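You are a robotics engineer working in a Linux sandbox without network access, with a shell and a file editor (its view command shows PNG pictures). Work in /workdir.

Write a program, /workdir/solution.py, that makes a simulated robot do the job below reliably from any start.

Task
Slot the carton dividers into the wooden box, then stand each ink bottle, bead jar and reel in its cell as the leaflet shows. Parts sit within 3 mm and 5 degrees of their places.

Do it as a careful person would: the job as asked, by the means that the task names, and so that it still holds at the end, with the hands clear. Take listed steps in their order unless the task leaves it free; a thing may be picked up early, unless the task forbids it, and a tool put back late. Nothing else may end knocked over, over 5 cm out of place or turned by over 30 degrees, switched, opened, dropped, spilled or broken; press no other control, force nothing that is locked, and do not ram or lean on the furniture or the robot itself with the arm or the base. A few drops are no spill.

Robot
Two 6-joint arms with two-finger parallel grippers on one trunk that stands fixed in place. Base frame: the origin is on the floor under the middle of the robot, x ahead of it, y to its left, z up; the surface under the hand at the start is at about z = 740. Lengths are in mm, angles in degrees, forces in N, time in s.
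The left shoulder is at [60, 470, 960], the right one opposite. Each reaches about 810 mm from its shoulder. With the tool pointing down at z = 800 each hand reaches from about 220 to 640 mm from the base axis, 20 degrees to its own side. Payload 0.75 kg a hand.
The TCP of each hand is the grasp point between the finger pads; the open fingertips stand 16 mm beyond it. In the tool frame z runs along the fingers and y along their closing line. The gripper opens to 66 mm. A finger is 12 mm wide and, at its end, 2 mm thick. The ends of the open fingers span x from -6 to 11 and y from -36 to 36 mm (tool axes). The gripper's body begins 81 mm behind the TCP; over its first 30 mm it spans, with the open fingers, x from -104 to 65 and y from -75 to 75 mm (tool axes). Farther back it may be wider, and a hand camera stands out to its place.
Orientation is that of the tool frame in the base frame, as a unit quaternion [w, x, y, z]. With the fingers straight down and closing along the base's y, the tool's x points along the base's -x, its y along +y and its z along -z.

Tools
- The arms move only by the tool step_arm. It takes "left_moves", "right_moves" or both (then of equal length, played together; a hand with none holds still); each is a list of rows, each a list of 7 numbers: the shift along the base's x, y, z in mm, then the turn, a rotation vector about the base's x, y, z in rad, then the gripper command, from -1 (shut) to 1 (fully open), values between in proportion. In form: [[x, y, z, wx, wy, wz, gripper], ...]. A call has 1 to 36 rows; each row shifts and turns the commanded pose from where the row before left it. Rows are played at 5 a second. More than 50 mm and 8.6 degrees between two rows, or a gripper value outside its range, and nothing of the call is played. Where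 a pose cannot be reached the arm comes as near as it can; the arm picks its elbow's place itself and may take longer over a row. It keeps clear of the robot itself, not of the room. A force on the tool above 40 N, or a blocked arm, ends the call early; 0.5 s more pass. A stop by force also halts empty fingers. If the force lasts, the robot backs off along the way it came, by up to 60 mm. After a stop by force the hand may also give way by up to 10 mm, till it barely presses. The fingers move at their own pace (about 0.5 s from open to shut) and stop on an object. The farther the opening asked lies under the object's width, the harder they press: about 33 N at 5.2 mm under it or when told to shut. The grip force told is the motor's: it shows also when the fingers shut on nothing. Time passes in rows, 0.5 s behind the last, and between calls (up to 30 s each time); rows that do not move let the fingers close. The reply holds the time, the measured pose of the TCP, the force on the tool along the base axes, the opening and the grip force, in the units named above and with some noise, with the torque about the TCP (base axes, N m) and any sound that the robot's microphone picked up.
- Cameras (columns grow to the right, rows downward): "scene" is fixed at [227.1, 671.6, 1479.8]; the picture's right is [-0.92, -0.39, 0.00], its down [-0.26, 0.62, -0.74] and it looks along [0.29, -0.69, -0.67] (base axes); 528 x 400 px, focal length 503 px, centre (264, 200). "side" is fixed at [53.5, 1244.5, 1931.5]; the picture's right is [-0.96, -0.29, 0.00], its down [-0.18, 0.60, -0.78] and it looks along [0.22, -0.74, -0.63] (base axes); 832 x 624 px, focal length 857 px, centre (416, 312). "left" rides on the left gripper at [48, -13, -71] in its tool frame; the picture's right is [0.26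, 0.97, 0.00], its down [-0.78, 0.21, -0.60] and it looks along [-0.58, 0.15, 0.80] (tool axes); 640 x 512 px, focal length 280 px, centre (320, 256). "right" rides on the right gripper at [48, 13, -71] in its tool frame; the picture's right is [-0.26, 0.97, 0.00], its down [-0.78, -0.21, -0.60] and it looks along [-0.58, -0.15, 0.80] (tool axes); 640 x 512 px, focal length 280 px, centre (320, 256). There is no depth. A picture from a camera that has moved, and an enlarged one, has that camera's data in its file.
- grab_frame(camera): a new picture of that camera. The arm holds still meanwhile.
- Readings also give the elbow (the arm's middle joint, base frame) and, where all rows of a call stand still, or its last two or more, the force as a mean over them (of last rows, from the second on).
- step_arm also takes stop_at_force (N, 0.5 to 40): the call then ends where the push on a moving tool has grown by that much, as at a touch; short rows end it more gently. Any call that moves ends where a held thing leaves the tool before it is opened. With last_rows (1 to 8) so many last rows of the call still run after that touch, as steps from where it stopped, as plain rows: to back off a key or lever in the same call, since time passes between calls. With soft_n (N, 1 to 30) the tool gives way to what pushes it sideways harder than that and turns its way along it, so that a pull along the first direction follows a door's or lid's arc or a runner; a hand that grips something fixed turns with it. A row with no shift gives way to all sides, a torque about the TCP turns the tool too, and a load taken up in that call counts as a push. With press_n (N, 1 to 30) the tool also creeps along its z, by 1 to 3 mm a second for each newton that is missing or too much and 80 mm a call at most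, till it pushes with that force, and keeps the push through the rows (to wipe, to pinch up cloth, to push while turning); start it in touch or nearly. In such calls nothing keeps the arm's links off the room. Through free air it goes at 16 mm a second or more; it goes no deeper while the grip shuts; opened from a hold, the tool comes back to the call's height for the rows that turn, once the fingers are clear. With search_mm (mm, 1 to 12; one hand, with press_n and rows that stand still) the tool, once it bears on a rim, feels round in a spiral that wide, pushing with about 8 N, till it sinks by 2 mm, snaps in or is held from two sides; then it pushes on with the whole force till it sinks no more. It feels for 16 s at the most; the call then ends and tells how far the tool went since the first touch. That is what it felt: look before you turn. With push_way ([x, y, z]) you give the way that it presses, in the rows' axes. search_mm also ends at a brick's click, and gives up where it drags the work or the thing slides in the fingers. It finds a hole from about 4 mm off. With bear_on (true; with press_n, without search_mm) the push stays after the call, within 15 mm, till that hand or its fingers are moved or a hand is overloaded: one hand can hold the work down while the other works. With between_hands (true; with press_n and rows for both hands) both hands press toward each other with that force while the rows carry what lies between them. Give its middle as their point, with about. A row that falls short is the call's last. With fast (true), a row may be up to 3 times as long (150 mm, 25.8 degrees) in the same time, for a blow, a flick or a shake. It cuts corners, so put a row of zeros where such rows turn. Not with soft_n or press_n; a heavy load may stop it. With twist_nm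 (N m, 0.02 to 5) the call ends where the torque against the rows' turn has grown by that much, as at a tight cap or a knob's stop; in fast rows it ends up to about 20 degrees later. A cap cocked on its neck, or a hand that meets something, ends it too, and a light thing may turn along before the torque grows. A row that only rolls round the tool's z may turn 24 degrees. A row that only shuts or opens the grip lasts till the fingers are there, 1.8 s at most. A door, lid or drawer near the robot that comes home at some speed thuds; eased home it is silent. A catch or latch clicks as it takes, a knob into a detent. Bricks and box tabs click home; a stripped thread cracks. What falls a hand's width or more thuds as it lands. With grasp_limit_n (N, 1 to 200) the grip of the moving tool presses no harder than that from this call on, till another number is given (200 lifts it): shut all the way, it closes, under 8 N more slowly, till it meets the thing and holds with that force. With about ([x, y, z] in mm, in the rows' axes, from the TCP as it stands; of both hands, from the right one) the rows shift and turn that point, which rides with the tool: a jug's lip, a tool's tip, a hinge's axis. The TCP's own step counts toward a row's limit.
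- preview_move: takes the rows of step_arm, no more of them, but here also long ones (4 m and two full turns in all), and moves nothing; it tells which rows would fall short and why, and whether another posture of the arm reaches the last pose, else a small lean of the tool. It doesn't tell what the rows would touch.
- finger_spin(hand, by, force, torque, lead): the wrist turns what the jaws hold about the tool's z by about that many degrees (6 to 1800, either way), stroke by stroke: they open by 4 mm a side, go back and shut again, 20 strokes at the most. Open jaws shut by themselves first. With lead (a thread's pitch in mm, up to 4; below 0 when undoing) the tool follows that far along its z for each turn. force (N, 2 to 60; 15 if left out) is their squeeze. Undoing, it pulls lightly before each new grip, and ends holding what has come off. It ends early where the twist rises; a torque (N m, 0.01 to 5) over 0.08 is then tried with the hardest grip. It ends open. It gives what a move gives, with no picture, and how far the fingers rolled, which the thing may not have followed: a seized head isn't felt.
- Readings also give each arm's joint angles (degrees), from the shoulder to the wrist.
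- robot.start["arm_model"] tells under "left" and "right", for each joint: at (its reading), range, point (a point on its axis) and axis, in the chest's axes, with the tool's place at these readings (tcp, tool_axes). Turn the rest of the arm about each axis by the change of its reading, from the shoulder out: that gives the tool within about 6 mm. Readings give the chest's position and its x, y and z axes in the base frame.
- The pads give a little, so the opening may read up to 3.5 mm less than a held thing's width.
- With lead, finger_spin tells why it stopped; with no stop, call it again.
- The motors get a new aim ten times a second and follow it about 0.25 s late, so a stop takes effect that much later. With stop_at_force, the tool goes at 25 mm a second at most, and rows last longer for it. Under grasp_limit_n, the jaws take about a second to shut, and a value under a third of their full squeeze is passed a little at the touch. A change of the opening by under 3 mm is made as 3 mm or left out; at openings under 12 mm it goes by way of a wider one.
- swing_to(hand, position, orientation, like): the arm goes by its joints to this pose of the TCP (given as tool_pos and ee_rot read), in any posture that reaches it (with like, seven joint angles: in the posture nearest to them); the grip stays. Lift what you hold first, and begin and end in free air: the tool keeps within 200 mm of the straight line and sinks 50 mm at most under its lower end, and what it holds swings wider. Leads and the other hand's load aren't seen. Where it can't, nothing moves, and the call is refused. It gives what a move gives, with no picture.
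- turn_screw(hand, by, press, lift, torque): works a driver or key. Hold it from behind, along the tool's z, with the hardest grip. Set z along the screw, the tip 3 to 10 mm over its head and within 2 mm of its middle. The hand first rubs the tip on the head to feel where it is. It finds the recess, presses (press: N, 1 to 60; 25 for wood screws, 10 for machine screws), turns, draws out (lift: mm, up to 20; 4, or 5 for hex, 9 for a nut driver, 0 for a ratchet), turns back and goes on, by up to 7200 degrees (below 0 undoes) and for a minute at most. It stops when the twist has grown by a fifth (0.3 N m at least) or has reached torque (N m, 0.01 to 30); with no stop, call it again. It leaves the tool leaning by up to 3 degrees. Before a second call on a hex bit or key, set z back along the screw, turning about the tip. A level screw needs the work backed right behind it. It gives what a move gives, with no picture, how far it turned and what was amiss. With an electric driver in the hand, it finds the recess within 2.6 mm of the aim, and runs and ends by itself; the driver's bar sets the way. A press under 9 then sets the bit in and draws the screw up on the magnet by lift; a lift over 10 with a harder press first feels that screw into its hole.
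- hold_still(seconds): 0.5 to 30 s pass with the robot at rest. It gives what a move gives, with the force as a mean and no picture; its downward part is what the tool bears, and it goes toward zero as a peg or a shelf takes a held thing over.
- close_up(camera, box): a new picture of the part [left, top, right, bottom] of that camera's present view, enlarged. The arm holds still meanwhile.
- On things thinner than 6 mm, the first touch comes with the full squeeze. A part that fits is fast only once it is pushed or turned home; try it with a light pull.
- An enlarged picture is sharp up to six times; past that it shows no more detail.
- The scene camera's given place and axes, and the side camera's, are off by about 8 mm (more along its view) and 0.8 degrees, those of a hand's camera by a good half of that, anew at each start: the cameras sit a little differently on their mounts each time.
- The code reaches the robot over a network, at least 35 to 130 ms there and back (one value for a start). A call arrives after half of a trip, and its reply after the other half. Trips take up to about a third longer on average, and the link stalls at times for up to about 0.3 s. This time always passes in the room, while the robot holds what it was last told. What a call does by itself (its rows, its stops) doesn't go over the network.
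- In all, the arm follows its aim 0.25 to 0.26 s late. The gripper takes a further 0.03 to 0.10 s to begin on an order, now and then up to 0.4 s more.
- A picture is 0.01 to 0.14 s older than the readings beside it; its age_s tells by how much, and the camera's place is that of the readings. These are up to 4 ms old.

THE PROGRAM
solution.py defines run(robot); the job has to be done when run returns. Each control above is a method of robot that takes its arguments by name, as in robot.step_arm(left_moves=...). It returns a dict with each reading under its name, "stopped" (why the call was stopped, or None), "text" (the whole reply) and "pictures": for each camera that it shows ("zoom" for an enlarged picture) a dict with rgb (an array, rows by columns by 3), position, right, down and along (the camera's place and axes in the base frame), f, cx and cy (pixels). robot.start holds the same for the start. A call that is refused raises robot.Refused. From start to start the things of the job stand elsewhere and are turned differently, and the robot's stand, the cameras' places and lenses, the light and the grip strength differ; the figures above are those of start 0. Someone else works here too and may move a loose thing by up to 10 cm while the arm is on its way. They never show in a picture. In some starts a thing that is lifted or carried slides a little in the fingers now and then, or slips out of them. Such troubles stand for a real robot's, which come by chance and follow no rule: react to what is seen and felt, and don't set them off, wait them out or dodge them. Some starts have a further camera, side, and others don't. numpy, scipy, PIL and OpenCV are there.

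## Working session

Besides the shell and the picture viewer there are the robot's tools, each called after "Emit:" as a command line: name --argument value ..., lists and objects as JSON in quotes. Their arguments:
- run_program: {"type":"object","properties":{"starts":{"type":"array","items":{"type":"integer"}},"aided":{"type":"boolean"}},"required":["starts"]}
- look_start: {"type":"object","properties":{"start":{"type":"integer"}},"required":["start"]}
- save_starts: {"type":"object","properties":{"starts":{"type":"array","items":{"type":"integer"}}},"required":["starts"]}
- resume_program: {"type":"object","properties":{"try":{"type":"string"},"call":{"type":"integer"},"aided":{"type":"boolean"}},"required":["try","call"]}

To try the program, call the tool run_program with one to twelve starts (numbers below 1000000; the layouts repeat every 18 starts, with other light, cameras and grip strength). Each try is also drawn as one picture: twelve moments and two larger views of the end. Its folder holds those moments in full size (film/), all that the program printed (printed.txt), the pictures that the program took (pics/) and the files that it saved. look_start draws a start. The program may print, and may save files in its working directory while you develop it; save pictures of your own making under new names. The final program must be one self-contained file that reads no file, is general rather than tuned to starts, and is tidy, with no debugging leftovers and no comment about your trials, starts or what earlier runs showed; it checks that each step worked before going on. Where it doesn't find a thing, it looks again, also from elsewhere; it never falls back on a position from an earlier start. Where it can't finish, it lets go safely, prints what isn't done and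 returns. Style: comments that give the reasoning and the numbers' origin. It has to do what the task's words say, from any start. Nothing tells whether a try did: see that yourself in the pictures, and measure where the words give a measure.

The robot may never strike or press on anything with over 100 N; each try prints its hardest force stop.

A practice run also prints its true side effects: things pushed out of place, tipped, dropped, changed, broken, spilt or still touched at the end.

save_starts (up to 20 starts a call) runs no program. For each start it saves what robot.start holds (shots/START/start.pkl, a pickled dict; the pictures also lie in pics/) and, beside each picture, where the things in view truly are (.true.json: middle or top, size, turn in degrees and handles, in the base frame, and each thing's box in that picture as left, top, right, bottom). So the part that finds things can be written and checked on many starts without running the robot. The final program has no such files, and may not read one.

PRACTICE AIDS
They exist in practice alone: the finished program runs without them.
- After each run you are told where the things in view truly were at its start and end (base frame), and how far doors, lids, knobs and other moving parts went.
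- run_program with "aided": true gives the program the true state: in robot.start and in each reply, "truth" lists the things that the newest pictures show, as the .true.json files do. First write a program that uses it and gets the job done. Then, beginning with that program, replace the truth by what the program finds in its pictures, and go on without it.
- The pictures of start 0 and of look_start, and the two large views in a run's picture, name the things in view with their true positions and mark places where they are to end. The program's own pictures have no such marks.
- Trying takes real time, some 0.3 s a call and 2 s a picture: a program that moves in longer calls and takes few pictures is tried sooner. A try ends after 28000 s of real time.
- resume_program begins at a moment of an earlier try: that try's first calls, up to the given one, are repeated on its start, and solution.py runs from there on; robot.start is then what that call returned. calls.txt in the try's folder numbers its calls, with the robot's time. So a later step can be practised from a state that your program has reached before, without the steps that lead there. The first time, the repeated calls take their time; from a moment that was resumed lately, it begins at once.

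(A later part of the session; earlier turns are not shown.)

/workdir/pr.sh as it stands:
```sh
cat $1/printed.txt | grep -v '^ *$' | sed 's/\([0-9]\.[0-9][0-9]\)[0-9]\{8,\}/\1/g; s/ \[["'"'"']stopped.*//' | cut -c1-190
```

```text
truly, at the start (base frame, mm): long divider middle [565.0, 195.0, 760.0], turned -90.0 degrees; long divider middle [605.0, 195.0, 760.0], turned -90.0 degrees; short divider middle [445.0, 195.0, 760.0], turned -90.0 degrees; short divider middle [485.0, 195.0, 760.0], turned -90.0 degrees; short divider middle [525.0, 195.0, 760.0], turned -90.0 degrees; red ink bottle middle [630.0, -79.0, 778.0], turned 9.0 degrees; yellow ink bottle middle [400.0, -194.0, 778.0], turned -80.0 degrees; green ink bottle middle [740.0, -415.0, 756.0], turned -84.0 degrees; blue ink bottle middle [536.0, -395.0, 778.0], turned -26.0 degrees; pink bead jar middle [473.0, -334.0, 772.0], turned 106.0 degrees; teal bead jar middle [635.0, -235.0, 772.0], turned 167.0 degrees; purple bead jar middle [660.0, -157.0, 772.0], turned 139.0 degrees; orange bead jar middle [580.0, -225.0, 772.0], turned -90.0 degrees; white thread reel middle [650.0, -287.0, 775.0], turned -90.0 degrees; brown thread reel middle [510.0, -225.0, 775.0], turned -90.0 degrees; grey thread reel middle [640.0, -420.0, 775.0], turned -28.0 degrees
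truly, at the end (base frame, mm): long divider middle [502.0, -65.0, 765.0], turned -91.0 degrees; long divider middle [547.0, -66.0, 765.0], turned -91.0 degrees; short divider middle [526.0, -20.0, 765.0], turned -1.0 degrees; short divider middle [524.0, -66.0, 765.0], turned 179.0 degrees; short divider middle [524.0, -110.0, 765.0], turned 179.0 degrees; red ink bottle middle [570.0, 1.0, 783.0], turned 46.0 degrees; yellow ink bottle middle [569.0, -45.0, 783.0], turned -115.0 degrees; green ink bottle middle [570.0, -88.0, 783.0], turned -100.0 degrees; blue ink bottle middle [569.0, -133.0, 783.0], turned -1.0 degrees; pink bead jar middle [525.0, 2.0, 777.0], turned 97.0 degrees; teal bead jar middle [525.0, -42.0, 777.0], turned 174.0 degrees; purple bead jar middle [524.0, -88.0, 777.0], turned 170.0 degrees; orange bead jar middle [525.0, -133.0, 777.0], turned -34.0 degrees; white thread reel middle [480.0, 2.0, 780.0], turned -35.0 degrees; brown thread reel middle [480.0, -44.0, 780.0], turned -77.0 degrees; grey thread reel middle [480.0, -87.0, 780.0], turned 4.0 degrees













































































































































































































































































































































































































































































































































































































































































































































































































































































































































































































































































































































































































































































































































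






























































































































































































































































































































































































































































































































































































































































































































































































































































































































































































































































































































































































































All parts are in place.

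start 121: the program ran to its end; ended at 1077 s after 717 calls; force stops 0; side effects: none; picture: runs/019_start121/film.png
truly, at the start (base frame, mm): long divider middle [565.0, 345.0, 760.0], turned -90.0 degrees; long divider middle [605.0, 345.0, 760.0], turned -90.0 degrees; short divider middle [445.0, 345.0, 760.0], turned -90.0 degrees; short divider middle [485.0, 345.0, 760.0], turned -90.0 degrees; short divider middle [525.0, 345.0, 760.0], turned -90.0 degrees; red ink bottle middle [653.0, 55.0, 778.0], turned -155.0 degrees; yellow ink bottle middle [282.0, 55.0, 769.0], turned -106.0 degrees; green ink bottle middle [634.0, -239.0, 778.0], turned -106.0 degrees; blue ink bottle middle [560.0, -152.0, 778.0], turned -165.0 degrees; pink bead jar middle [351.0, -282.0, 757.0], turned -90.0 degrees; teal bead jar middle [665.0, -38.0, 772.0], turned -40.0 degrees; purple bead jar middle [510.0, -137.0, 772.0], turned -90.0 degrees; orange bead jar middle [673.0, 200.0, 772.0], turned -32.0 degrees; white thread reel middle [650.0, -137.0, 775.0], turned -90.0 degrees; brown thread reel middle [510.0, -75.0, 775.0], turned -90.0 degrees; grey thread reel middle [593.0, -334.0, 756.0], turned -180.0 degrees
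truly, at the end (base frame, mm): long divider middle [547.0, 85.0, 765.0], turned -91.0 degrees; long divider middle [502.0, 85.0, 765.0], turned -91.0 degrees; short divider middle [525.0, 130.0, 765.0], turned 0.0 degrees; short divider middle [524.0, 85.0, 765.0], turned 180.0 degrees; short divider middle [524.0, 40.0, 765.0], turned 0.0 degrees; red ink bottle middle [571.0, 153.0, 783.0], turned -121.0 degrees; yellow ink bottle middle [570.0, 108.0, 783.0], turned 54.0 degrees; green ink bottle middle [570.0, 61.0, 783.0], turned -54.0 degrees; blue ink bottle middle [568.0, 17.0, 783.0], turned -107.0 degrees; pink bead jar middle [525.0, 152.0, 777.0], turned -87.0 degrees; teal bead jar middle [523.0, 108.0, 777.0], turned -24.0 degrees; purple bead jar middle [525.0, 63.0, 777.0], turned -20.0 degrees; orange bead jar middle [523.0, 16.0, 777.0], turned -76.0 degrees; white thread reel middle [480.0, 153.0, 780.0], turned 88.0 degrees; brown thread reel middle [480.0, 108.0, 780.0], turned -56.0 degrees; grey thread reel middle [479.0, 63.0, 780.0], turned -46.0 degrees



















































































































































































































































































































































































































































































































































































































































































































































































































































































































































































































































































































































































































































































































































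
























































































































































































































































































































































































































































































































































































































































































































































































































































































































































































































































































































































































































All parts are in place.

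start 122: the program ran to its end; ended at 1203 s after 734 calls; force stops 0; side effects: none; picture: runs/019_start122/film.png
truly, at the start (base frame, mm): long divider middle [565.0, 295.0, 760.0], turned -90.0 degrees; long divider middle [605.0, 295.0, 760.0], turned -90.0 degrees; short divider middle [445.0, 295.0, 760.0], turned -90.0 degrees; short divider middle [485.0, 295.0, 760.0], turned -90.0 degrees; short divider middle [525.0, 295.0, 760.0], turned -90.0 degrees; red ink bottle middle [605.0, -187.0, 778.0], turned -99.0 degrees; yellow ink bottle middle [376.0, -67.0, 769.0], turned -166.0 degrees; green ink bottle middle [527.0, -297.0, 778.0], turned 99.0 degrees; blue ink bottle middle [588.0, -271.0, 778.0], turned -158.0 degrees; pink bead jar middle [409.0, -156.0, 772.0], turned -90.0 degrees; teal bead jar middle [669.0, 30.0, 772.0], turned -124.0 degrees; purple bead jar middle [510.0, -187.0, 772.0], turned -90.0 degrees; orange bead jar middle [644.0, 91.0, 772.0], turned -112.0 degrees; white thread reel middle [566.0, -97.0, 775.0], turned 48.0 degrees; brown thread reel middle [639.0, -87.0, 775.0], turned 165.0 degrees; grey thread reel middle [734.0, -308.0, 756.0], turned 90.0 degrees
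truly, at the end (base frame, mm): long divider middle [548.0, 35.0, 765.0], turned -91.0 degrees; long divider middle [503.0, 35.0, 765.0], turned -91.0 degrees; short divider middle [526.0, 80.0, 765.0], turned 0.0 degrees; short divider middle [526.0, 35.0, 765.0], turned 179.0 degrees; short divider middle [525.0, -10.0, 765.0], turned -1.0 degrees; red ink bottle middle [571.0, 104.0, 783.0], turned 86.0 degrees; yellow ink bottle middle [572.0, 56.0, 783.0], turned -118.0 degrees; green ink bottle middle [570.0, 12.0, 783.0], turned -148.0 degrees; blue ink bottle middle [570.0, -34.0, 783.0], turned -68.0 degrees; pink bead jar middle [527.0, 103.0, 777.0], turned -97.0 degrees; teal bead jar middle [526.0, 57.0, 777.0], turned -155.0 degrees; purple bead jar middle [525.0, 13.0, 777.0], turned -175.0 degrees; orange bead jar middle [525.0, -33.0, 777.0], turned -131.0 degrees; white thread reel middle [482.0, 103.0, 780.0], turned 113.0 degrees; brown thread reel middle [482.0, 57.0, 780.0], turned 179.0 degrees; grey thread reel middle [775.0, -375.0, 756.0], turned -25.0 degrees













































































































































































































































































































































































































































































































































































































































































































































































































































































































































































































































































































































































































































































































































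





























































































































































































































































































































































































































































































































































































































































































































































































































































































































































































































































































































































































































Not in place: grey reel.

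start 128: the program ran to its end; ended at 1100 s after 750 calls; force stops 0; side effects: none; picture: runs/019_start128/film.png
truly, at the start (base frame, mm): long divider middle [565.0, 345.0, 760.0], turned -90.0 degrees; long divider middle [605.0, 345.0, 760.0], turned -90.0 degrees; short divider middle [445.0, 345.0, 760.0], turned -90.0 degrees; short divider middle [485.0, 345.0, 760.0], turned -90.0 degrees; short divider middle [525.0, 345.0, 760.0], turned -90.0 degrees; red ink bottle middle [669.0, -140.0, 778.0], turned -46.0 degrees; yellow ink bottle middle [340.0, -92.0, 756.0], turned 87.0 degrees; green ink bottle middle [625.0, -333.0, 756.0], turned -180.0 degrees; blue ink bottle middle [610.0, -225.0, 778.0], turned -92.0 degrees; pink bead jar middle [466.0, -279.0, 772.0], turned 48.0 degrees; teal bead jar middle [500.0, -118.0, 772.0], turned -18.0 degrees; purple bead jar middle [631.0, 108.0, 772.0], turned 16.0 degrees; orange bead jar middle [631.0, 216.0, 772.0], turned -155.0 degrees; white thread reel middle [556.0, -61.0, 775.0], turned 87.0 degrees; brown thread reel middle [670.0, 34.0, 775.0], turned 131.0 degrees; grey thread reel middle [539.0, -262.0, 775.0], turned 33.0 degrees
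truly, at the end (base frame, mm): long divider middle [548.0, 84.0, 765.0], turned -91.0 degrees; long divider middle [503.0, 85.0, 765.0], turned -91.0 degrees; short divider middle [526.0, 129.0, 765.0], turned -1.0 degrees; short divider middle [526.0, 84.0, 765.0], turned -1.0 degrees; short divider middle [524.0, 40.0, 765.0], turned -1.0 degrees; red ink bottle middle [572.0, 151.0, 783.0], turned -56.0 degrees; yellow ink bottle middle [572.0, 106.0, 783.0], turned -20.0 degrees; green ink bottle middle [570.0, 61.0, 783.0], turned -75.0 degrees; blue ink bottle middle [570.0, 16.0, 783.0], turned -37.0 degrees; pink bead jar middle [526.0, 152.0, 777.0], turned -60.0 degrees; teal bead jar middle [526.0, 107.0, 777.0], turned 25.0 degrees; purple bead jar middle [525.0, 61.0, 777.0], turned -25.0 degrees; orange bead jar middle [525.0, 17.0, 777.0], turned 145.0 degrees; white thread reel middle [482.0, 152.0, 780.0], turned 45.0 degrees; brown thread reel middle [481.0, 106.0, 780.0], turned -165.0 degrees; grey thread reel middle [480.0, 62.0, 780.0], turned 147.0 degrees



















































































































































































































































































































































































































































































































































































































































































































































































































































































































































































































































































































































































































































































































































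
























































































































































































































































































































































































































































































































































































































































































































































































































































































































































































































































































































































































































All parts are in place.

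start 129: the program ran to its end; ended at 1123 s after 795 calls; force stops 0; side effects: none; picture: runs/019_start129/film.png
truly, at the start (base frame, mm): long divider middle [565.0, 245.0, 760.0], turned -90.0 degrees; long divider middle [605.0, 245.0, 760.0], turned -90.0 degrees; short divider middle [445.0, 245.0, 760.0], turned -90.0 degrees; short divider middle [485.0, 245.0, 760.0], turned -90.0 degrees; short divider middle [525.0, 245.0, 760.0], turned -90.0 degrees; red ink bottle middle [634.0, -244.0, 778.0], turned -15.0 degrees; yellow ink bottle middle [352.0, -138.0, 756.0], turned 87.0 degrees; green ink bottle middle [569.0, -440.0, 756.0], turned -179.0 degrees; blue ink bottle middle [509.0, -365.0, 778.0], turned -109.0 degrees; pink bead jar middle [343.0, -285.0, 757.0], turned 92.0 degrees; teal bead jar middle [672.0, -145.0, 772.0], turned 135.0 degrees; purple bead jar middle [510.0, -237.0, 772.0], turned -90.0 degrees; orange bead jar middle [658.0, 116.0, 772.0], turned 60.0 degrees; white thread reel middle [659.0, -78.0, 775.0], turned 58.0 degrees; brown thread reel middle [510.0, -175.0, 775.0], turned -90.0 degrees; grey thread reel middle [654.0, -366.0, 775.0], turned 155.0 degrees
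truly, at the end (base frame, mm): long divider middle [549.0, -16.0, 765.0], turned -89.0 degrees; long divider middle [504.0, -16.0, 765.0], turned -90.0 degrees; short divider middle [526.0, 29.0, 765.0], turned 0.0 degrees; short divider middle [527.0, -15.0, 765.0], turned 0.0 degrees; short divider middle [527.0, -61.0, 765.0], turned 0.0 degrees; red ink bottle middle [571.0, 52.0, 783.0], turned -24.0 degrees; yellow ink bottle middle [572.0, 8.0, 783.0], turned 28.0 degrees; green ink bottle middle [571.0, -40.0, 783.0], turned 3.0 degrees; blue ink bottle middle [571.0, -83.0, 783.0], turned -140.0 degrees; pink bead jar middle [527.0, 51.0, 777.0], turned 65.0 degrees; teal bead jar middle [526.0, 7.0, 777.0], turned 104.0 degrees; purple bead jar middle [527.0, -37.0, 777.0], turned -115.0 degrees; orange bead jar middle [526.0, -83.0, 777.0], turned -1.0 degrees; white thread reel middle [481.0, 51.0, 780.0], turned 93.0 degrees; brown thread reel middle [481.0, 6.0, 780.0], turned -61.0 degrees; grey thread reel middle [481.0, -38.0, 780.0], turned -158.0 degrees

























































































































































































































































































































































































































































































































































































































































































































































































































































































































































































































































































































































































































































































































































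


















































































































































































































































































































































































































































































































































































































































































































































































































































































































































































































































































































































































































All parts are in place.
```

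```bash
cd /workdir; sh pr.sh runs/019_start122 | tail -150
```

```text
685/473 p191   shut 34.0 32.2 27.9
697/482 p195   refit box True [-0.27 0.2 0.0] 0.93 72 0.84 0.84
697/482 p195   hold orange jar 0.81 0.81 0.5 [0.44 0.34 -0.89] [-0.61 0.01 0.5] opening 32.2
697/482 p195   speckle [1.25 0.27]
700/485 p197   refit box True [0.05 0.15 0.01] 0.88 85 0.73 0.73
700/485 p197   hold orange jar 0.89 0.89 0.59 [0.07 0.19 -1.06] [-0.54 -0.03 0.45] opening 32.2
702/488 p199   refit box True [0.22 0.08 0.01] 0.87 104 0.68 0.68
702/488 p199   hold orange jar 1.01 1.01 0.86 [0.02 0.32 -0.95] [-0.31 0.18 0.26] opening 32.2
708/493 p199   down [-0.26 0.13 -2.21 0.33 -0.36 0.2] [2.7 -2.8 -1.1]
710/496 p201   refit box True [-0.02 -0.35 0.01] 0.92 106 0.73 0.73
710/496 p201   refit orange jar True [0.09 -0.56 0.45] 0.97 58 0.94 0.94
710/496 p201   placed [0.1 -0.56 0.45]
712/497 p201 brown reel R36f x0 h41>(0.9)
721/500 p202   refit brown reel True [0.73 0.67 -0.06] 0.72 32 0.55 0.55
725/503 p203   refit brown reel True [-0.81 -0.68 0.2] 0.95 32 0.92 0.92
726/504 p203   at grasp [-0.03 0.17 0.47 0.35 0.25 -0.22]
728/505 p203   shut 32.0 28.4 28.3
736/511 p206   refit box True [0.09 -0.01 -0.0] 0.99 165 0.98 0.98
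736/511 p206   hold brown reel 1.07 1.07 0.8 [0.8 -0.11 -0.55] [-0.1 -0.12 -0.08] opening 28.4
739/514 p208   refit box True [0.07 -0.07 -0.0] 0.93 126 0.69 0.69
739/514 p208   hold brown reel 1.03 1.03 0.84 [0.74 0.02 -0.75] [-0.3 -0.12 -0.22] opening 28.4
741/517 p210   refit box True [-0.21 -0.18 -0.0] 0.95 89 0.84 0.84
741/517 p210   hold brown reel 0.88 0.88 0.7 [0.75 0.02 -0.9] [-0.18 -0.21 -0.13] opening 28.4
747/523 p210   down [-1.25 0.43 -2.55 -0.14 0.17 0.0] [1.5 1.1 0.8]
749/526 p212   refit box True [0.04 0.01 -0.0] 0.95 89 0.86 0.86
749/526 p212   refit brown reel True [1.25 -0.72 0.29] 0.80 49 0.69 0.69
749/526 p212   placed [1.26 -0.7 0.29]
752/527 p212 grey reel R130 x0 h26>432,-102L(23.3)
766/530 p213   refit grey reel False [-0.28 -0.05 0.27] 0.83 32 0.69 0.69
771/533 p214   refit grey reel False [2.92 1.12 0.0] 0.10 52 0.02 0.02
While bringing the grey reel: the grey reel is not where it was.
779/538 p216 found; lost: ['grey reel'] [0.94 0.88 0.79 0.76 0.91 0.7 0.79 0.84 0.94 0.95 0.6 0.9]
818/564 p228 found; lost: ['grey reel'] [0.94 0.88 0.79 0.76 0.91 0.7 0.79 0.84 0.94 0.95 0.47 0.9]
881/590 p240 found; lost: ['grey reel'] [0.94 0.88 0.79 0.76 0.91 0.7 0.79 0.84 0.94 0.95 0.44 0.9]
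881/590 p240 white reel R43 x0 h48>(2.9)
914/592 p241   refit white reel True [-0.4 -0.24 0.15] 0.93 47 0.91 0.91
917/595 p242   refit white reel True [1.43 -0.13 -0.34] 0.75 54 0.37 0.37
922/600 p242   at grasp [0.44 1.45 2.14 0.17 -0.12 0.02]
924/601 p242   shut 32.0 30.4 28.1
939/613 p248   refit box True [0.31 0.1 0.0] 0.99 118 0.91 0.91
939/613 p248   hold white reel 1.13 1.13 0.94 [1.03 -0.1 -0.97] [0.07 0.21 -0.06] opening 30.4
942/616 p250   refit box True [-0.03 0.07 -0.0] 0.97 170 0.9 0.9
942/616 p250   hold white reel 1.14 1.14 0.93 [1.06 -0.1 -0.89] [-0.02 0.18 0.02] opening 30.4
944/619 p252   refit box True [-0.06 -0.13 -0.0] 0.81 148 0.59 0.59
944/619 p252   hold white reel 0.99 0.99 0.9 [1.11 0.0 -1.16] [-0.02 0.14 0.02] opening 30.4
947/621 p252   down [-0.53 0.11 -0.34 -0.07 -0.04 0.02] [-1.5 -1.5 0.0]
949/624 p254   refit box True [0.1 -0.01 0.0] 0.98 127 0.94 0.94
949/624 p254   refit white reel True [0.69 -0.03 0.33] 0.88 47 0.78 0.78
949/624 p254   placed [0.69 -0.03 0.33]
951/625 p254 black reel R48f x0 h26>445,-125(11.9)
964/627 p255   refit black reel True [-0.15 -0.23 -0.18] 0.83 32 0.54 0.67
969/631 p256   refit black reel False [1.86 -2.61 0.01] 0.81 51 0.78 0.78
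971/633 p256   at grasp [-0.62 -0.48 -0.81 -0.35 -0.43 -0.06]
972/634 p256   shut 32.0 28.4 28.0
980/637 p257   hold black reel 1.02 1.02 0.94 [0.16 -0.22 -0.21] [-0.05 0.09 -0.07] opening 28.4
983/639 p258   hold black reel 1.04 1.04 1.0 [0.13 -0.28 -0.14] [0.09 0.21 0.09] opening 28.4
990/643 p259   refit black reel True [-0.31 0.33 0.02] 0.85 54 0.81 0.81
990/643 p259 black reel R16f x0 h41>(0.0)
992/645 p260   refit black reel True [-0.2 -0.04 -0.06] 0.75 54 0.73 0.73
996/648 p261   refit black reel True [0.04 -0.07 -0.15] 0.85 54 0.81 0.81
997/649 p261   at grasp [-0.49 -0.61 -0.48 -0.12 0.51 -0.13]
999/650 p261   shut 32.0 28.4 27.9
1006/656 p264   refit box True [-0.11 0.19 0.0] 0.99 120 0.98 0.98
1006/656 p264   hold black reel 1.0 1.0 0.91 [-0.18 0.15 0.21] [-0.11 0.1 -0.03] opening 28.4
1009/659 p266   refit box True [0.03 0.13 -0.0] 0.99 115 0.9 0.9
1009/659 p266   hold black reel 1.01 1.01 0.83 [-0.11 -0.01 0.29] [0.01 0.32 0.0] opening 28.4
1011/662 p268   refit box True [-0.13 0.02 -0.0] 0.95 105 0.85 0.85
1011/662 p268   hold black reel 0.75 0.75 0.67 [-0.38 0.02 0.49] [-0.03 0.17 -0.01] opening 28.4
1017/667 p268   down [0.68 0.09 -0.21 0.05 -0.11 -0.0] [-0.4 0.2 0.2]
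1019/670 p270   refit box True [-0.13 0.05 -0.0] 0.97 102 0.87 0.87
1019/670 p270   refit black reel True [-0.37 -0.13 -0.01] 0.75 55 0.7 0.7
1019/670 p270   placed [-0.37 -0.13 -0.01]
1040/680 p274   refit box True [0.23 -0.19 -0.0] 0.98 313 0.96 0.96
1040/680 p274   seat 0.98 49 [[-91.5 -0.01 0.17] [91.5 0.0 0.4]]
1040/680 p274   seat 0.98 114 [[-91.5 0.0 0.44] [91.5 -0.01 -0.14]]
1040/680 p274   seat 0.97 74 [[-69.0 0.07 0.27] [69.0 -0.02 0.36]]
1040/680 p274   seat 1.0 64 [[-69.0 -0.16 0.33] [69.0 -0.11 0.48]]
1040/680 p274   seat 0.99 74 [[-69.0 -0.27 0.5] [69.0 0.09 0.32]]
1040/680 p274   refit red bottle True [-0.55 -0.38 0.08] 0.80 101 0.73 0.73
1040/680 p274   refit yellow bottle True [-0.27 0.38 0.24] 0.76 105 0.69 0.69
1040/680 p274   refit green bottle True [-0.32 -0.22 0.08] 0.73 96 0.68 0.68
1040/680 p274   refit blue bottle True [-0.35 -0.44 0.05] 0.72 103 0.61 0.61
1040/680 p274   refit pink jar True [-0.01 0.03 0.03] 1.0 78 1.0 1.0
1040/680 p274   refit teal jar True [0.08 -0.08 0.51] 1.0 91 1.0 1.0
1040/680 p274   refit purple jar True [-0.03 0.28 0.39] 0.99 94 0.97 0.97
1040/680 p274   refit orange jar True [-0.15 0.04 0.16] 0.92 77 0.83 0.83
1040/680 p274   refit white reel True [0.2 -0.11 0.06] 0.82 71 0.64 0.64
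1040/680 p274   refit brown reel True [-0.03 0.23 -0.05] 0.87 98 0.84 0.84
1040/680 p274   refit black reel True [0.0 0.22 0.05] 0.80 76 0.65 0.65
1040/680 p274 errors [0.28 0.15 0.31 0.42 0.42 1.29 0.77 0.44 0.75 1.25 0.67 0.87 0.81 0.98 1.33 inf 0.38] [-19.6 0.29 -0.25] [0.0 0.0 -0.5]
1046/684 p276 found; lost: ['grey reel'] [0.94 0.88 0.79 0.76 0.91 0.7 0.79 0.84 0.94 0.95 0.58 0.9]
1083/710 p288 found; lost: [] [0.94 0.88 0.79 0.76 0.91 0.7 0.79 0.84 0.94 0.95 0.63 0.9]
No way to move the grey reel just now.
1124/718 p292   refit box True [0.01 0.02 -0.0] 0.98 322 0.97 0.97
1124/718 p292   seat 0.98 49 [[-91.5 0.0 0.14] [91.5 0.01 0.26]]
1124/718 p292   seat 0.98 110 [[-91.5 -0.01 0.53] [91.5 -0.03 -0.18]]
1124/718 p292   seat 0.95 72 [[-69.0 0.07 0.28] [69.0 -0.04 0.35]]
1124/718 p292   seat 1.0 64 [[-69.0 -0.16 0.31] [69.0 -0.14 0.43]]
1124/718 p292   seat 1.0 73 [[-69.0 -0.28 0.48] [69.0 0.05 0.13]]
1124/718 p292   refit red bottle True [-0.09 -0.07 0.09] 0.79 99 0.76 0.76
1124/718 p292   refit yellow bottle True [-0.29 -0.05 0.19] 0.87 103 0.84 0.84
1124/718 p292   refit green bottle True [0.25 -0.04 -0.16] 0.75 116 0.67 0.72
1124/718 p292   refit blue bottle True [-0.01 -0.09 0.01] 0.69 105 0.62 0.62
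1124/718 p292   refit pink jar True [-0.05 -0.02 0.06] 0.99 76 0.98 0.98
1124/718 p292   refit teal jar True [-0.02 -0.06 0.23] 1.0 92 1.0 1.0
1124/718 p292   refit purple jar True [-0.05 -0.04 0.16] 0.95 94 0.92 0.92
1124/718 p292   refit orange jar True [-0.05 0.01 0.1] 0.95 75 0.91 0.91
1124/718 p292   refit white reel True [-0.01 0.01 0.03] 0.79 82 0.6 0.6
1124/718 p292   refit brown reel True [-0.01 -0.01 -0.05] 0.85 98 0.81 0.81
1124/718 p292   refit black reel True [-0.08 0.02 0.0] 0.82 68 0.72 0.72
1124/718 p292 errors [0.2 0.18 0.31 0.4 0.33 1.3 0.92 0.34 0.83 1.23 0.88 0.98 0.88 0.99 1.32 inf 0.47] [-19.6 0.31 -0.25] [0.0 0.0 -0.48]
No way to move the grey reel just now.
1163/726 p296   refit box True [0.02 -0.0 -0.0] 0.95 317 0.95 0.95
1163/726 p296   seat 1.0 48 [[-91.5 -0.01 0.22] [91.5 -0.01 0.3]]
1163/726 p296   seat 0.95 112 [[-91.5 -0.03 0.62] [91.5 -0.04 -0.0]]
1163/726 p296   seat 0.98 72 [[-69.0 0.07 0.32] [69.0 -0.04 0.39]]
1163/726 p296   seat 1.0 65 [[-69.0 -0.18 0.38] [69.0 -0.13 0.46]]
1163/726 p296   seat 0.99 73 [[-69.0 -0.3 0.52] [69.0 0.07 0.28]]
1163/726 p296   refit red bottle True [-0.08 0.01 0.04] 0.81 99 0.74 0.74
1163/726 p296   refit yellow bottle True [-0.05 0.07 0.13] 0.91 102 0.89 0.89
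1163/726 p296   refit green bottle True [-0.18 -0.03 0.05] 0.81 97 0.77 0.77
1163/726 p296   refit blue bottle True [-0.03 0.13 0.06] 0.75 105 0.65 0.65
1163/726 p296   refit pink jar True [-0.0 -0.02 0.04] 0.99 78 0.98 0.98
1163/726 p296   refit teal jar True [-0.01 -0.02 0.09] 0.95 92 0.94 0.94
1163/726 p296   refit purple jar True [-0.01 0.01 0.1] 0.97 94 0.95 0.95
1163/726 p296   refit orange jar True [0.03 0.01 0.1] 0.95 77 0.92 0.92
1163/726 p296   refit white reel True [-0.01 -0.04 0.09] 0.81 73 0.62 0.62
1163/726 p296   refit brown reel True [-0.01 -0.04 -0.02] 0.86 98 0.82 0.82
1163/726 p296   refit black reel True [0.06 -0.03 0.02] 0.82 70 0.72 0.72
1163/726 p296 errors [0.26 0.31 0.35 0.45 0.42 1.36 0.99 0.44 0.75 1.23 0.96 1.06 0.96 1.03 1.33 inf 0.41] [-19.58 0.31 -0.26] [0.0 0.0 -0.5]
No way to move the grey reel just now.
1203/734 p300   refit box True [-0.0 0.02 -0.0] 0.97 321 0.91 0.91
1203/734 p300   seat 1.0 48 [[-91.5 -0.01 0.23] [91.5 -0.0 0.18]]
1203/734 p300   seat 0.99 112 [[-91.5 -0.03 0.6] [91.5 -0.03 -0.15]]
1203/734 p300   seat 0.95 72 [[-69.0 0.02 0.23] [69.0 -0.07 0.33]]
1203/734 p300   seat 0.98 64 [[-69.0 -0.19 0.34] [69.0 -0.16 0.47]]
1203/734 p300   seat 1.0 73 [[-69.0 -0.31 0.59] [69.0 0.03 0.05]]
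1203/734 p300   refit red bottle True [0.1 -0.04 0.02] 0.77 99 0.71 0.71
1203/734 p300   refit yellow bottle True [-0.13 -0.08 0.07] 0.94 102 0.9 0.9
1203/734 p300   refit green bottle True [-0.13 -0.01 0.09] 0.82 96 0.8 0.8
1203/734 p300   refit blue bottle True [-0.0 -0.09 -0.01] 0.80 104 0.72 0.72
1203/734 p300   refit pink jar True [0.0 -0.02 0.02] 1.0 76 1.0 1.0
1203/734 p300   refit teal jar True [0.01 -0.01 0.02] 0.98 93 0.96 0.96
1203/734 p300   refit purple jar True [0.0 -0.03 0.02] 0.95 94 0.96 0.96
1203/734 p300   refit orange jar True [-0.05 -0.04 0.06] 0.98 77 0.95 0.95
1203/734 p300   refit white reel True [-0.01 -0.02 -0.02] 0.76 79 0.53 0.53
1203/734 p300   refit brown reel True [-0.01 -0.01 0.03] 0.82 98 0.78 0.78
1203/734 p300   refit black reel True [-0.01 -0.04 0.01] 0.80 70 0.69 0.69
1203/734 p300 errors [0.2 0.22 0.28 0.44 0.35 1.28 1.12 0.53 0.82 1.24 0.98 1.06 1.03 1.01 1.32 inf 0.42] [-19.58 0.33 -0.26] [0.0 0.0 -0.49]
Not in place: grey reel.
```

```bash
cd /workdir; ls; wc -l src/*; cat build.py; ls runs/019_start122 | head
```

```text
build.py
dev.py
ed.py
exp
keep
lib.py
mont.py
pics
pr.sh
py
runs
shots
solution.py
src
start0
survey.py
    32 src/00_dev.py
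   106 src/01_base.py
   294 src/02_view.py
   364 src/03_arm.py
   256 src/04_things.py
   247 src/05_find.py
   289 src/06_plan.py
   290 src/07_hands.py
   191 src/08_job.py
   205 src/09_job.py
    62 src/kin0.py
  2336 total
import sys,glob
final='--final' in sys.argv; extra=[a for a in sys.argv[1:] if a!='--final']
F=sorted(glob.glob('/workdir/src/[0-9]*.py')); F=[F[1],F[0]]+F[2:]+extra
t=''.join(open(f).read() for f in F)
if final: t=''.join(l for l in t.splitlines(True) if not l.rstrip().endswith('#DEV')).rstrip()+'\n'
compile(t,'s','exec'); open('/workdir/solution.py','w').write(t); print(len(t.splitlines()),'lines')
calls.txt
film
film.png
log.pkl
pics
printed.txt
solution.py
```

```bash
cd /workdir; sh pr.sh runs/019_start122 | head -30; sh pr.sh runs/019_start122 | grep -n -i 'grey'; cat lib.py; ls runs/019_start122/pics | sed -n 205,222p
```

```text
5/3 p0 empty 0.0 22.4
13/10 p2 empty 0.0 22.2
53/40 p16 found; lost: [] [0.94 0.88 0.79 0.76 0.91 0.7 0.79 0.84 0.94 0.95 0.74 0.9]
53/40 p16 long divider L20f x-64 h17>(2.2)
87/42 p17   refit long divider True [0.01 -0.03 0.01] 0.86 100 0.87 0.87
91/45 p18   refit long divider True [-0.01 0.27 0.05] 0.95 74 0.95 0.95
91/45 p18   at grasp [0.09 -0.0 -1.63 -0.02 -0.27 0.01]
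93/46 p18   shut 2.0 1.2 27.6
102/52 p21   refit box True [-0.11 0.33 -0.01] 0.98 262 0.97 0.97
102/52 p21   hold long divider 1.01 1.01 0.7 [-0.66 -0.0 -0.1] [0.39 -0.05 -0.34] opening 1.2
102/52 p21   ends [[1.45 -1.53 112.41] [1.45 -1.36 111.88]] [-10.7 6.6 -1.8]
106/55 p23   refit box True [0.16 -0.24 -0.01] 0.94 147 0.93 0.93
106/55 p23   hold long divider 1.07 1.07 0.86 [-0.7 -0.06 -0.21] [0.3 0.03 -0.31] opening 1.2
106/55 p23   ends [[-0.09 0.72 32.94] [-0.8 0.92 48.97]] [-0.9 0.0 0.7]
111/62 p25   refit box True [-0.14 0.03 -0.02] 0.87 211 0.84 0.84
111/62 p25   hold long divider 1.1 1.1 0.72 [-0.29 -0.17 -1.45] [0.4 0.16 -0.37] opening 1.2
111/62 p25   ends [[1.88 -0.02 13.06] [1.07 0.16 30.23]] [1.1 -1.6 2.2]
113/65 p27   refit box True [-0.04 1.14 -0.01] 0.93 208 0.78 0.78
113/65 p27   hold long divider 1.11 1.11 0.83 [-0.97 0.01 0.2] [0.45 0.15 -0.45] opening 1.2
113/65 p27   ends [[-0.16 0.8 11.51] [-0.17 -0.3 12.66]] [-10.1 6.7 1.7]
115/68 p29   refit box True [-0.02 -0.05 -0.01] 0.94 197 0.91 0.91
115/68 p29   hold long divider 1.09 1.09 0.89 [-0.79 -0.05 -0.32] [0.43 0.25 -0.44] opening 1.2
115/68 p29   ends [[0.52 0.92 1.99] [0.52 0.46 2.99]] [-7.6 5.4 2.0]
120/72 p31   refit box True [-0.09 -0.12 -0.01] 0.98 318 0.96 0.96
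120/72 p31   seat 0.93 131 [[-91.5 0.24 0.01] [91.5 0.29 0.03]]
120/72 p31 long divider L25 x-22 h17>(1.5)
128/74 p32   refit long divider True [-0.11 0.01 0.0] 0.82 116 0.84 0.84
133/78 p33   refit long divider True [0.01 -0.02 0.02] 0.87 134 0.82 0.82
136/81 p33   at grasp [0.8 0.17 -1.53 0.35 -0.09 0.14]
138/82 p33   shut 2.0 1.2 28.0
295:752/527 p212 grey reel R130 x0 h26>432,-102L(23.3)
296:766/530 p213   refit grey reel False [-0.28 -0.05 0.27] 0.83 32 0.69 0.69
297:771/533 p214   refit grey reel False [2.92 1.12 0.0] 0.10 52 0.02 0.02
298:While bringing the grey reel: the grey reel is not where it was.
299:779/538 p216 found; lost: ['grey reel'] [0.94 0.88 0.79 0.76 0.91 0.7 0.79 0.84 0.94 0.95 0.6 0.9]
300:818/564 p228 found; lost: ['grey reel'] [0.94 0.88 0.79 0.76 0.91 0.7 0.79 0.84 0.94 0.95 0.47 0.9]
301:881/590 p240 found; lost: ['grey reel'] [0.94 0.88 0.79 0.76 0.91 0.7 0.79 0.84 0.94 0.95 0.44 0.9]
358:1046/684 p276 found; lost: ['grey reel'] [0.94 0.88 0.79 0.76 0.91 0.7 0.79 0.84 0.94 0.95 0.58 0.9]
360:No way to move the grey reel just now.
379:No way to move the grey reel just now.
398:No way to move the grey reel just now.
417:Not in place: grey reel.
import sys,glob; sys.path.insert(0,'/workdir')
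from dev import *
for _f in sorted(glob.glob('/workdir/src/[0-9]*.py')): exec(compile(open(_f).read(),_f,'exec'))
OFF={0:0,1:50,2:100,3:0,4:0,5:-50,6:0,7:0,8:0,9:0,10:100,11:-50,12:0,13:100,14:50,15:0,16:-100,17:0}
def true_mat(s): return Pose([544.7,-15.25+OFF[s%18],749.])
def draw(view,pts,col=(0,255,0),im=None,k=2):
    if im is None: im=cv2.resize(view.rgb,None,fx=k,fy=k,interpolation=cv2.INTER_CUBIC)
    for u in view.px(pts):
        if np.abs(u).max()<1e4: cv2.circle(im,tuple(np.round(((u+.5)*k-.5)*16).astype(int).tolist()),12,col,-1,cv2.LINE_AA,4)
    return im
def vrect(v,*a): return rect(v.rgb,v.pose.p,v.pose.R,v.f,*(v.centre+.5),*a)
def loadlog(run): return pickle.load(open(run+'/log.pkl','rb'))
def picfiles(run): return [f for f in sorted(glob.glob(f'{run}/pics/*.png'),key=lambda f:int(f.split('/')[-1].split('_')[0])) if '/000_' not in f]
def loadview(run,n,L=None,true=False):
    l=[l for l in (L or loadlog(run)) if l['kind']=='view' and l['n']==n][0]
    v=View(loadpic(picfiles(run)[n-1])); v.pose=Pose(*l['mount']); v.opening=l['opening']; Arm.hide_fingers(v,v)
    v.pose=Pose(*l['cam']); v.light=l['light']; v.located=l['located']; v.l=l; v.mat=Pose(*l['mat'])
    if true: T=true_mat(int(run.split('start')[-1])); v.pose=T@v.mat.inv()@v.pose; v.mat=T
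    return v
def last(s): return sorted(glob.glob(f'runs/*_start{s}'))[-1]
def truth0(s):
    T={}
    for f in glob.glob(f'shots/{s%18}/pics/*.true.json')+glob.glob(f'shots/{s%18}/*.true.json'):
        j=json.load(open(f)); j=j if isinstance(j,list) else j['things']
        for t in j:
            if 'divider' not in t['name']: T[t['name'].split()[0]]=t
    B={17:(323,-245,766),1:(345,-257,766),2:(398.7,-204.4,775),3:(377,-373,766),11:(337.5,-307.4,766),13:(348,-185,756),14:(352,-298,756),16:(285,-391,766),4:(440,-237,775),6:(461,-353,775)}
    if s%18 in B: c=B[s%18]; T['black']=dict(centre=np.array(c,float),tilt=90*(c[2]==756),yaw=90)
    return T
def allviews(run,true=True,zoom=False):
    L=loadlog(run); return [loadview(run,l['n'],L,true) for l in L if l['kind']=='view' and (zoom or not l.get('zoom'))]
def true_scene(s):
    S=Scene(true_mat(s)); T=truth0(s)
    for it in S.items:
        if it.colour in T:
            t=T[it.colour]; R=np.eye(3) if t['tilt']<30 else rot_z(t['yaw']*DEG+np.pi/2)@rot_y(np.pi/2)
            if R[2,2]<.5 and R[:,2]@((t['centre']-S.mat.p)*[1,1,0])<0: R=rot_z(np.pi)@R
            it.pose=Pose(t['centre']-R@it.middle,R)
    return S
SURV=[17,19,20,21,22,24,29,31,32,34]
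class FakeRobot:
    def __init__(s,n): s.start=pickle.load(open(f'shots/{n%18}/start.pkl','rb'))
def full_scene(s):
    S=true_scene(s); S.box.pose=Pose([525,-15+OFF[s%18],749])
    for d,x in zip(S.dividers,(565,605,445,485,525)): d.pose=Pose([x,245+OFF[s%18],749],rot_z(-np.pi/2)); S.racks.append(Rack(d.pose))
    return S,Hands(FakeRobot(s),S).arms
def scene_of(v):
    S=Scene(v.mat)
    for t,p in zip([S.box]+S.dividers+S.items,v.l['things']): t.pose=p and Pose(*p)
    return S
def overlay(run,ns,cols=2,w=900,names=None,crop=None):
    from mont import mont
    L=loadlog(run); ims=[]
    for n in ns:
        v=loadview(run,n,L); S=scene_of(v); im=None
        for t in S.things():
            if names is None or any(k in t.name for k in names):
                p,_,f=outline_at(t,t.pose,v); f=f&S.in_sight(t)(v,p)&v.shows(v.px(p)); im=draw(v,p[f],im=im,k=3)
        if im is None: im=draw(v,np.zeros((0,3)),k=3)
        if crop: im=np.ascontiguousarray(im[crop[1]*3:crop[3]*3,crop[0]*3:crop[2]*3])
        cv2.putText(im,'%d %s %s'%(n,v.l['hand'],v.l.get('by')),(5,40),0,1.3,(255,255,0),2); ims.append(im)
    mont('pics/m.png',ims,cols,w)
def plays(run,t0,t1):
    np.set_printoptions(precision=1,suppress=True,linewidth=220)
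    for l in loadlog(run):
        if l['kind']=='play' and t0<l['t']<t1: print('%.0f'%l['t'],l['hand'][0],l['rows'],Pose(l['p'],l['R'])(PAD),'o',l['opening'],'F',l['force'].round(),'q',(l['q']/DEG).round(),'off',(l['q']-l['aim'])/DEG,'trim',l['trim'][:3]/DEG)
250_left.json
250_left.png
253_zoom.json
253_zoom.png
254_left.json
254_left.png
257_left.json
257_left.png
260_left.json
260_left.png
265_left.json
265_left.png
267_left.json
267_left.png
272_left.json
272_left.png
274_left.json
274_left.png
```

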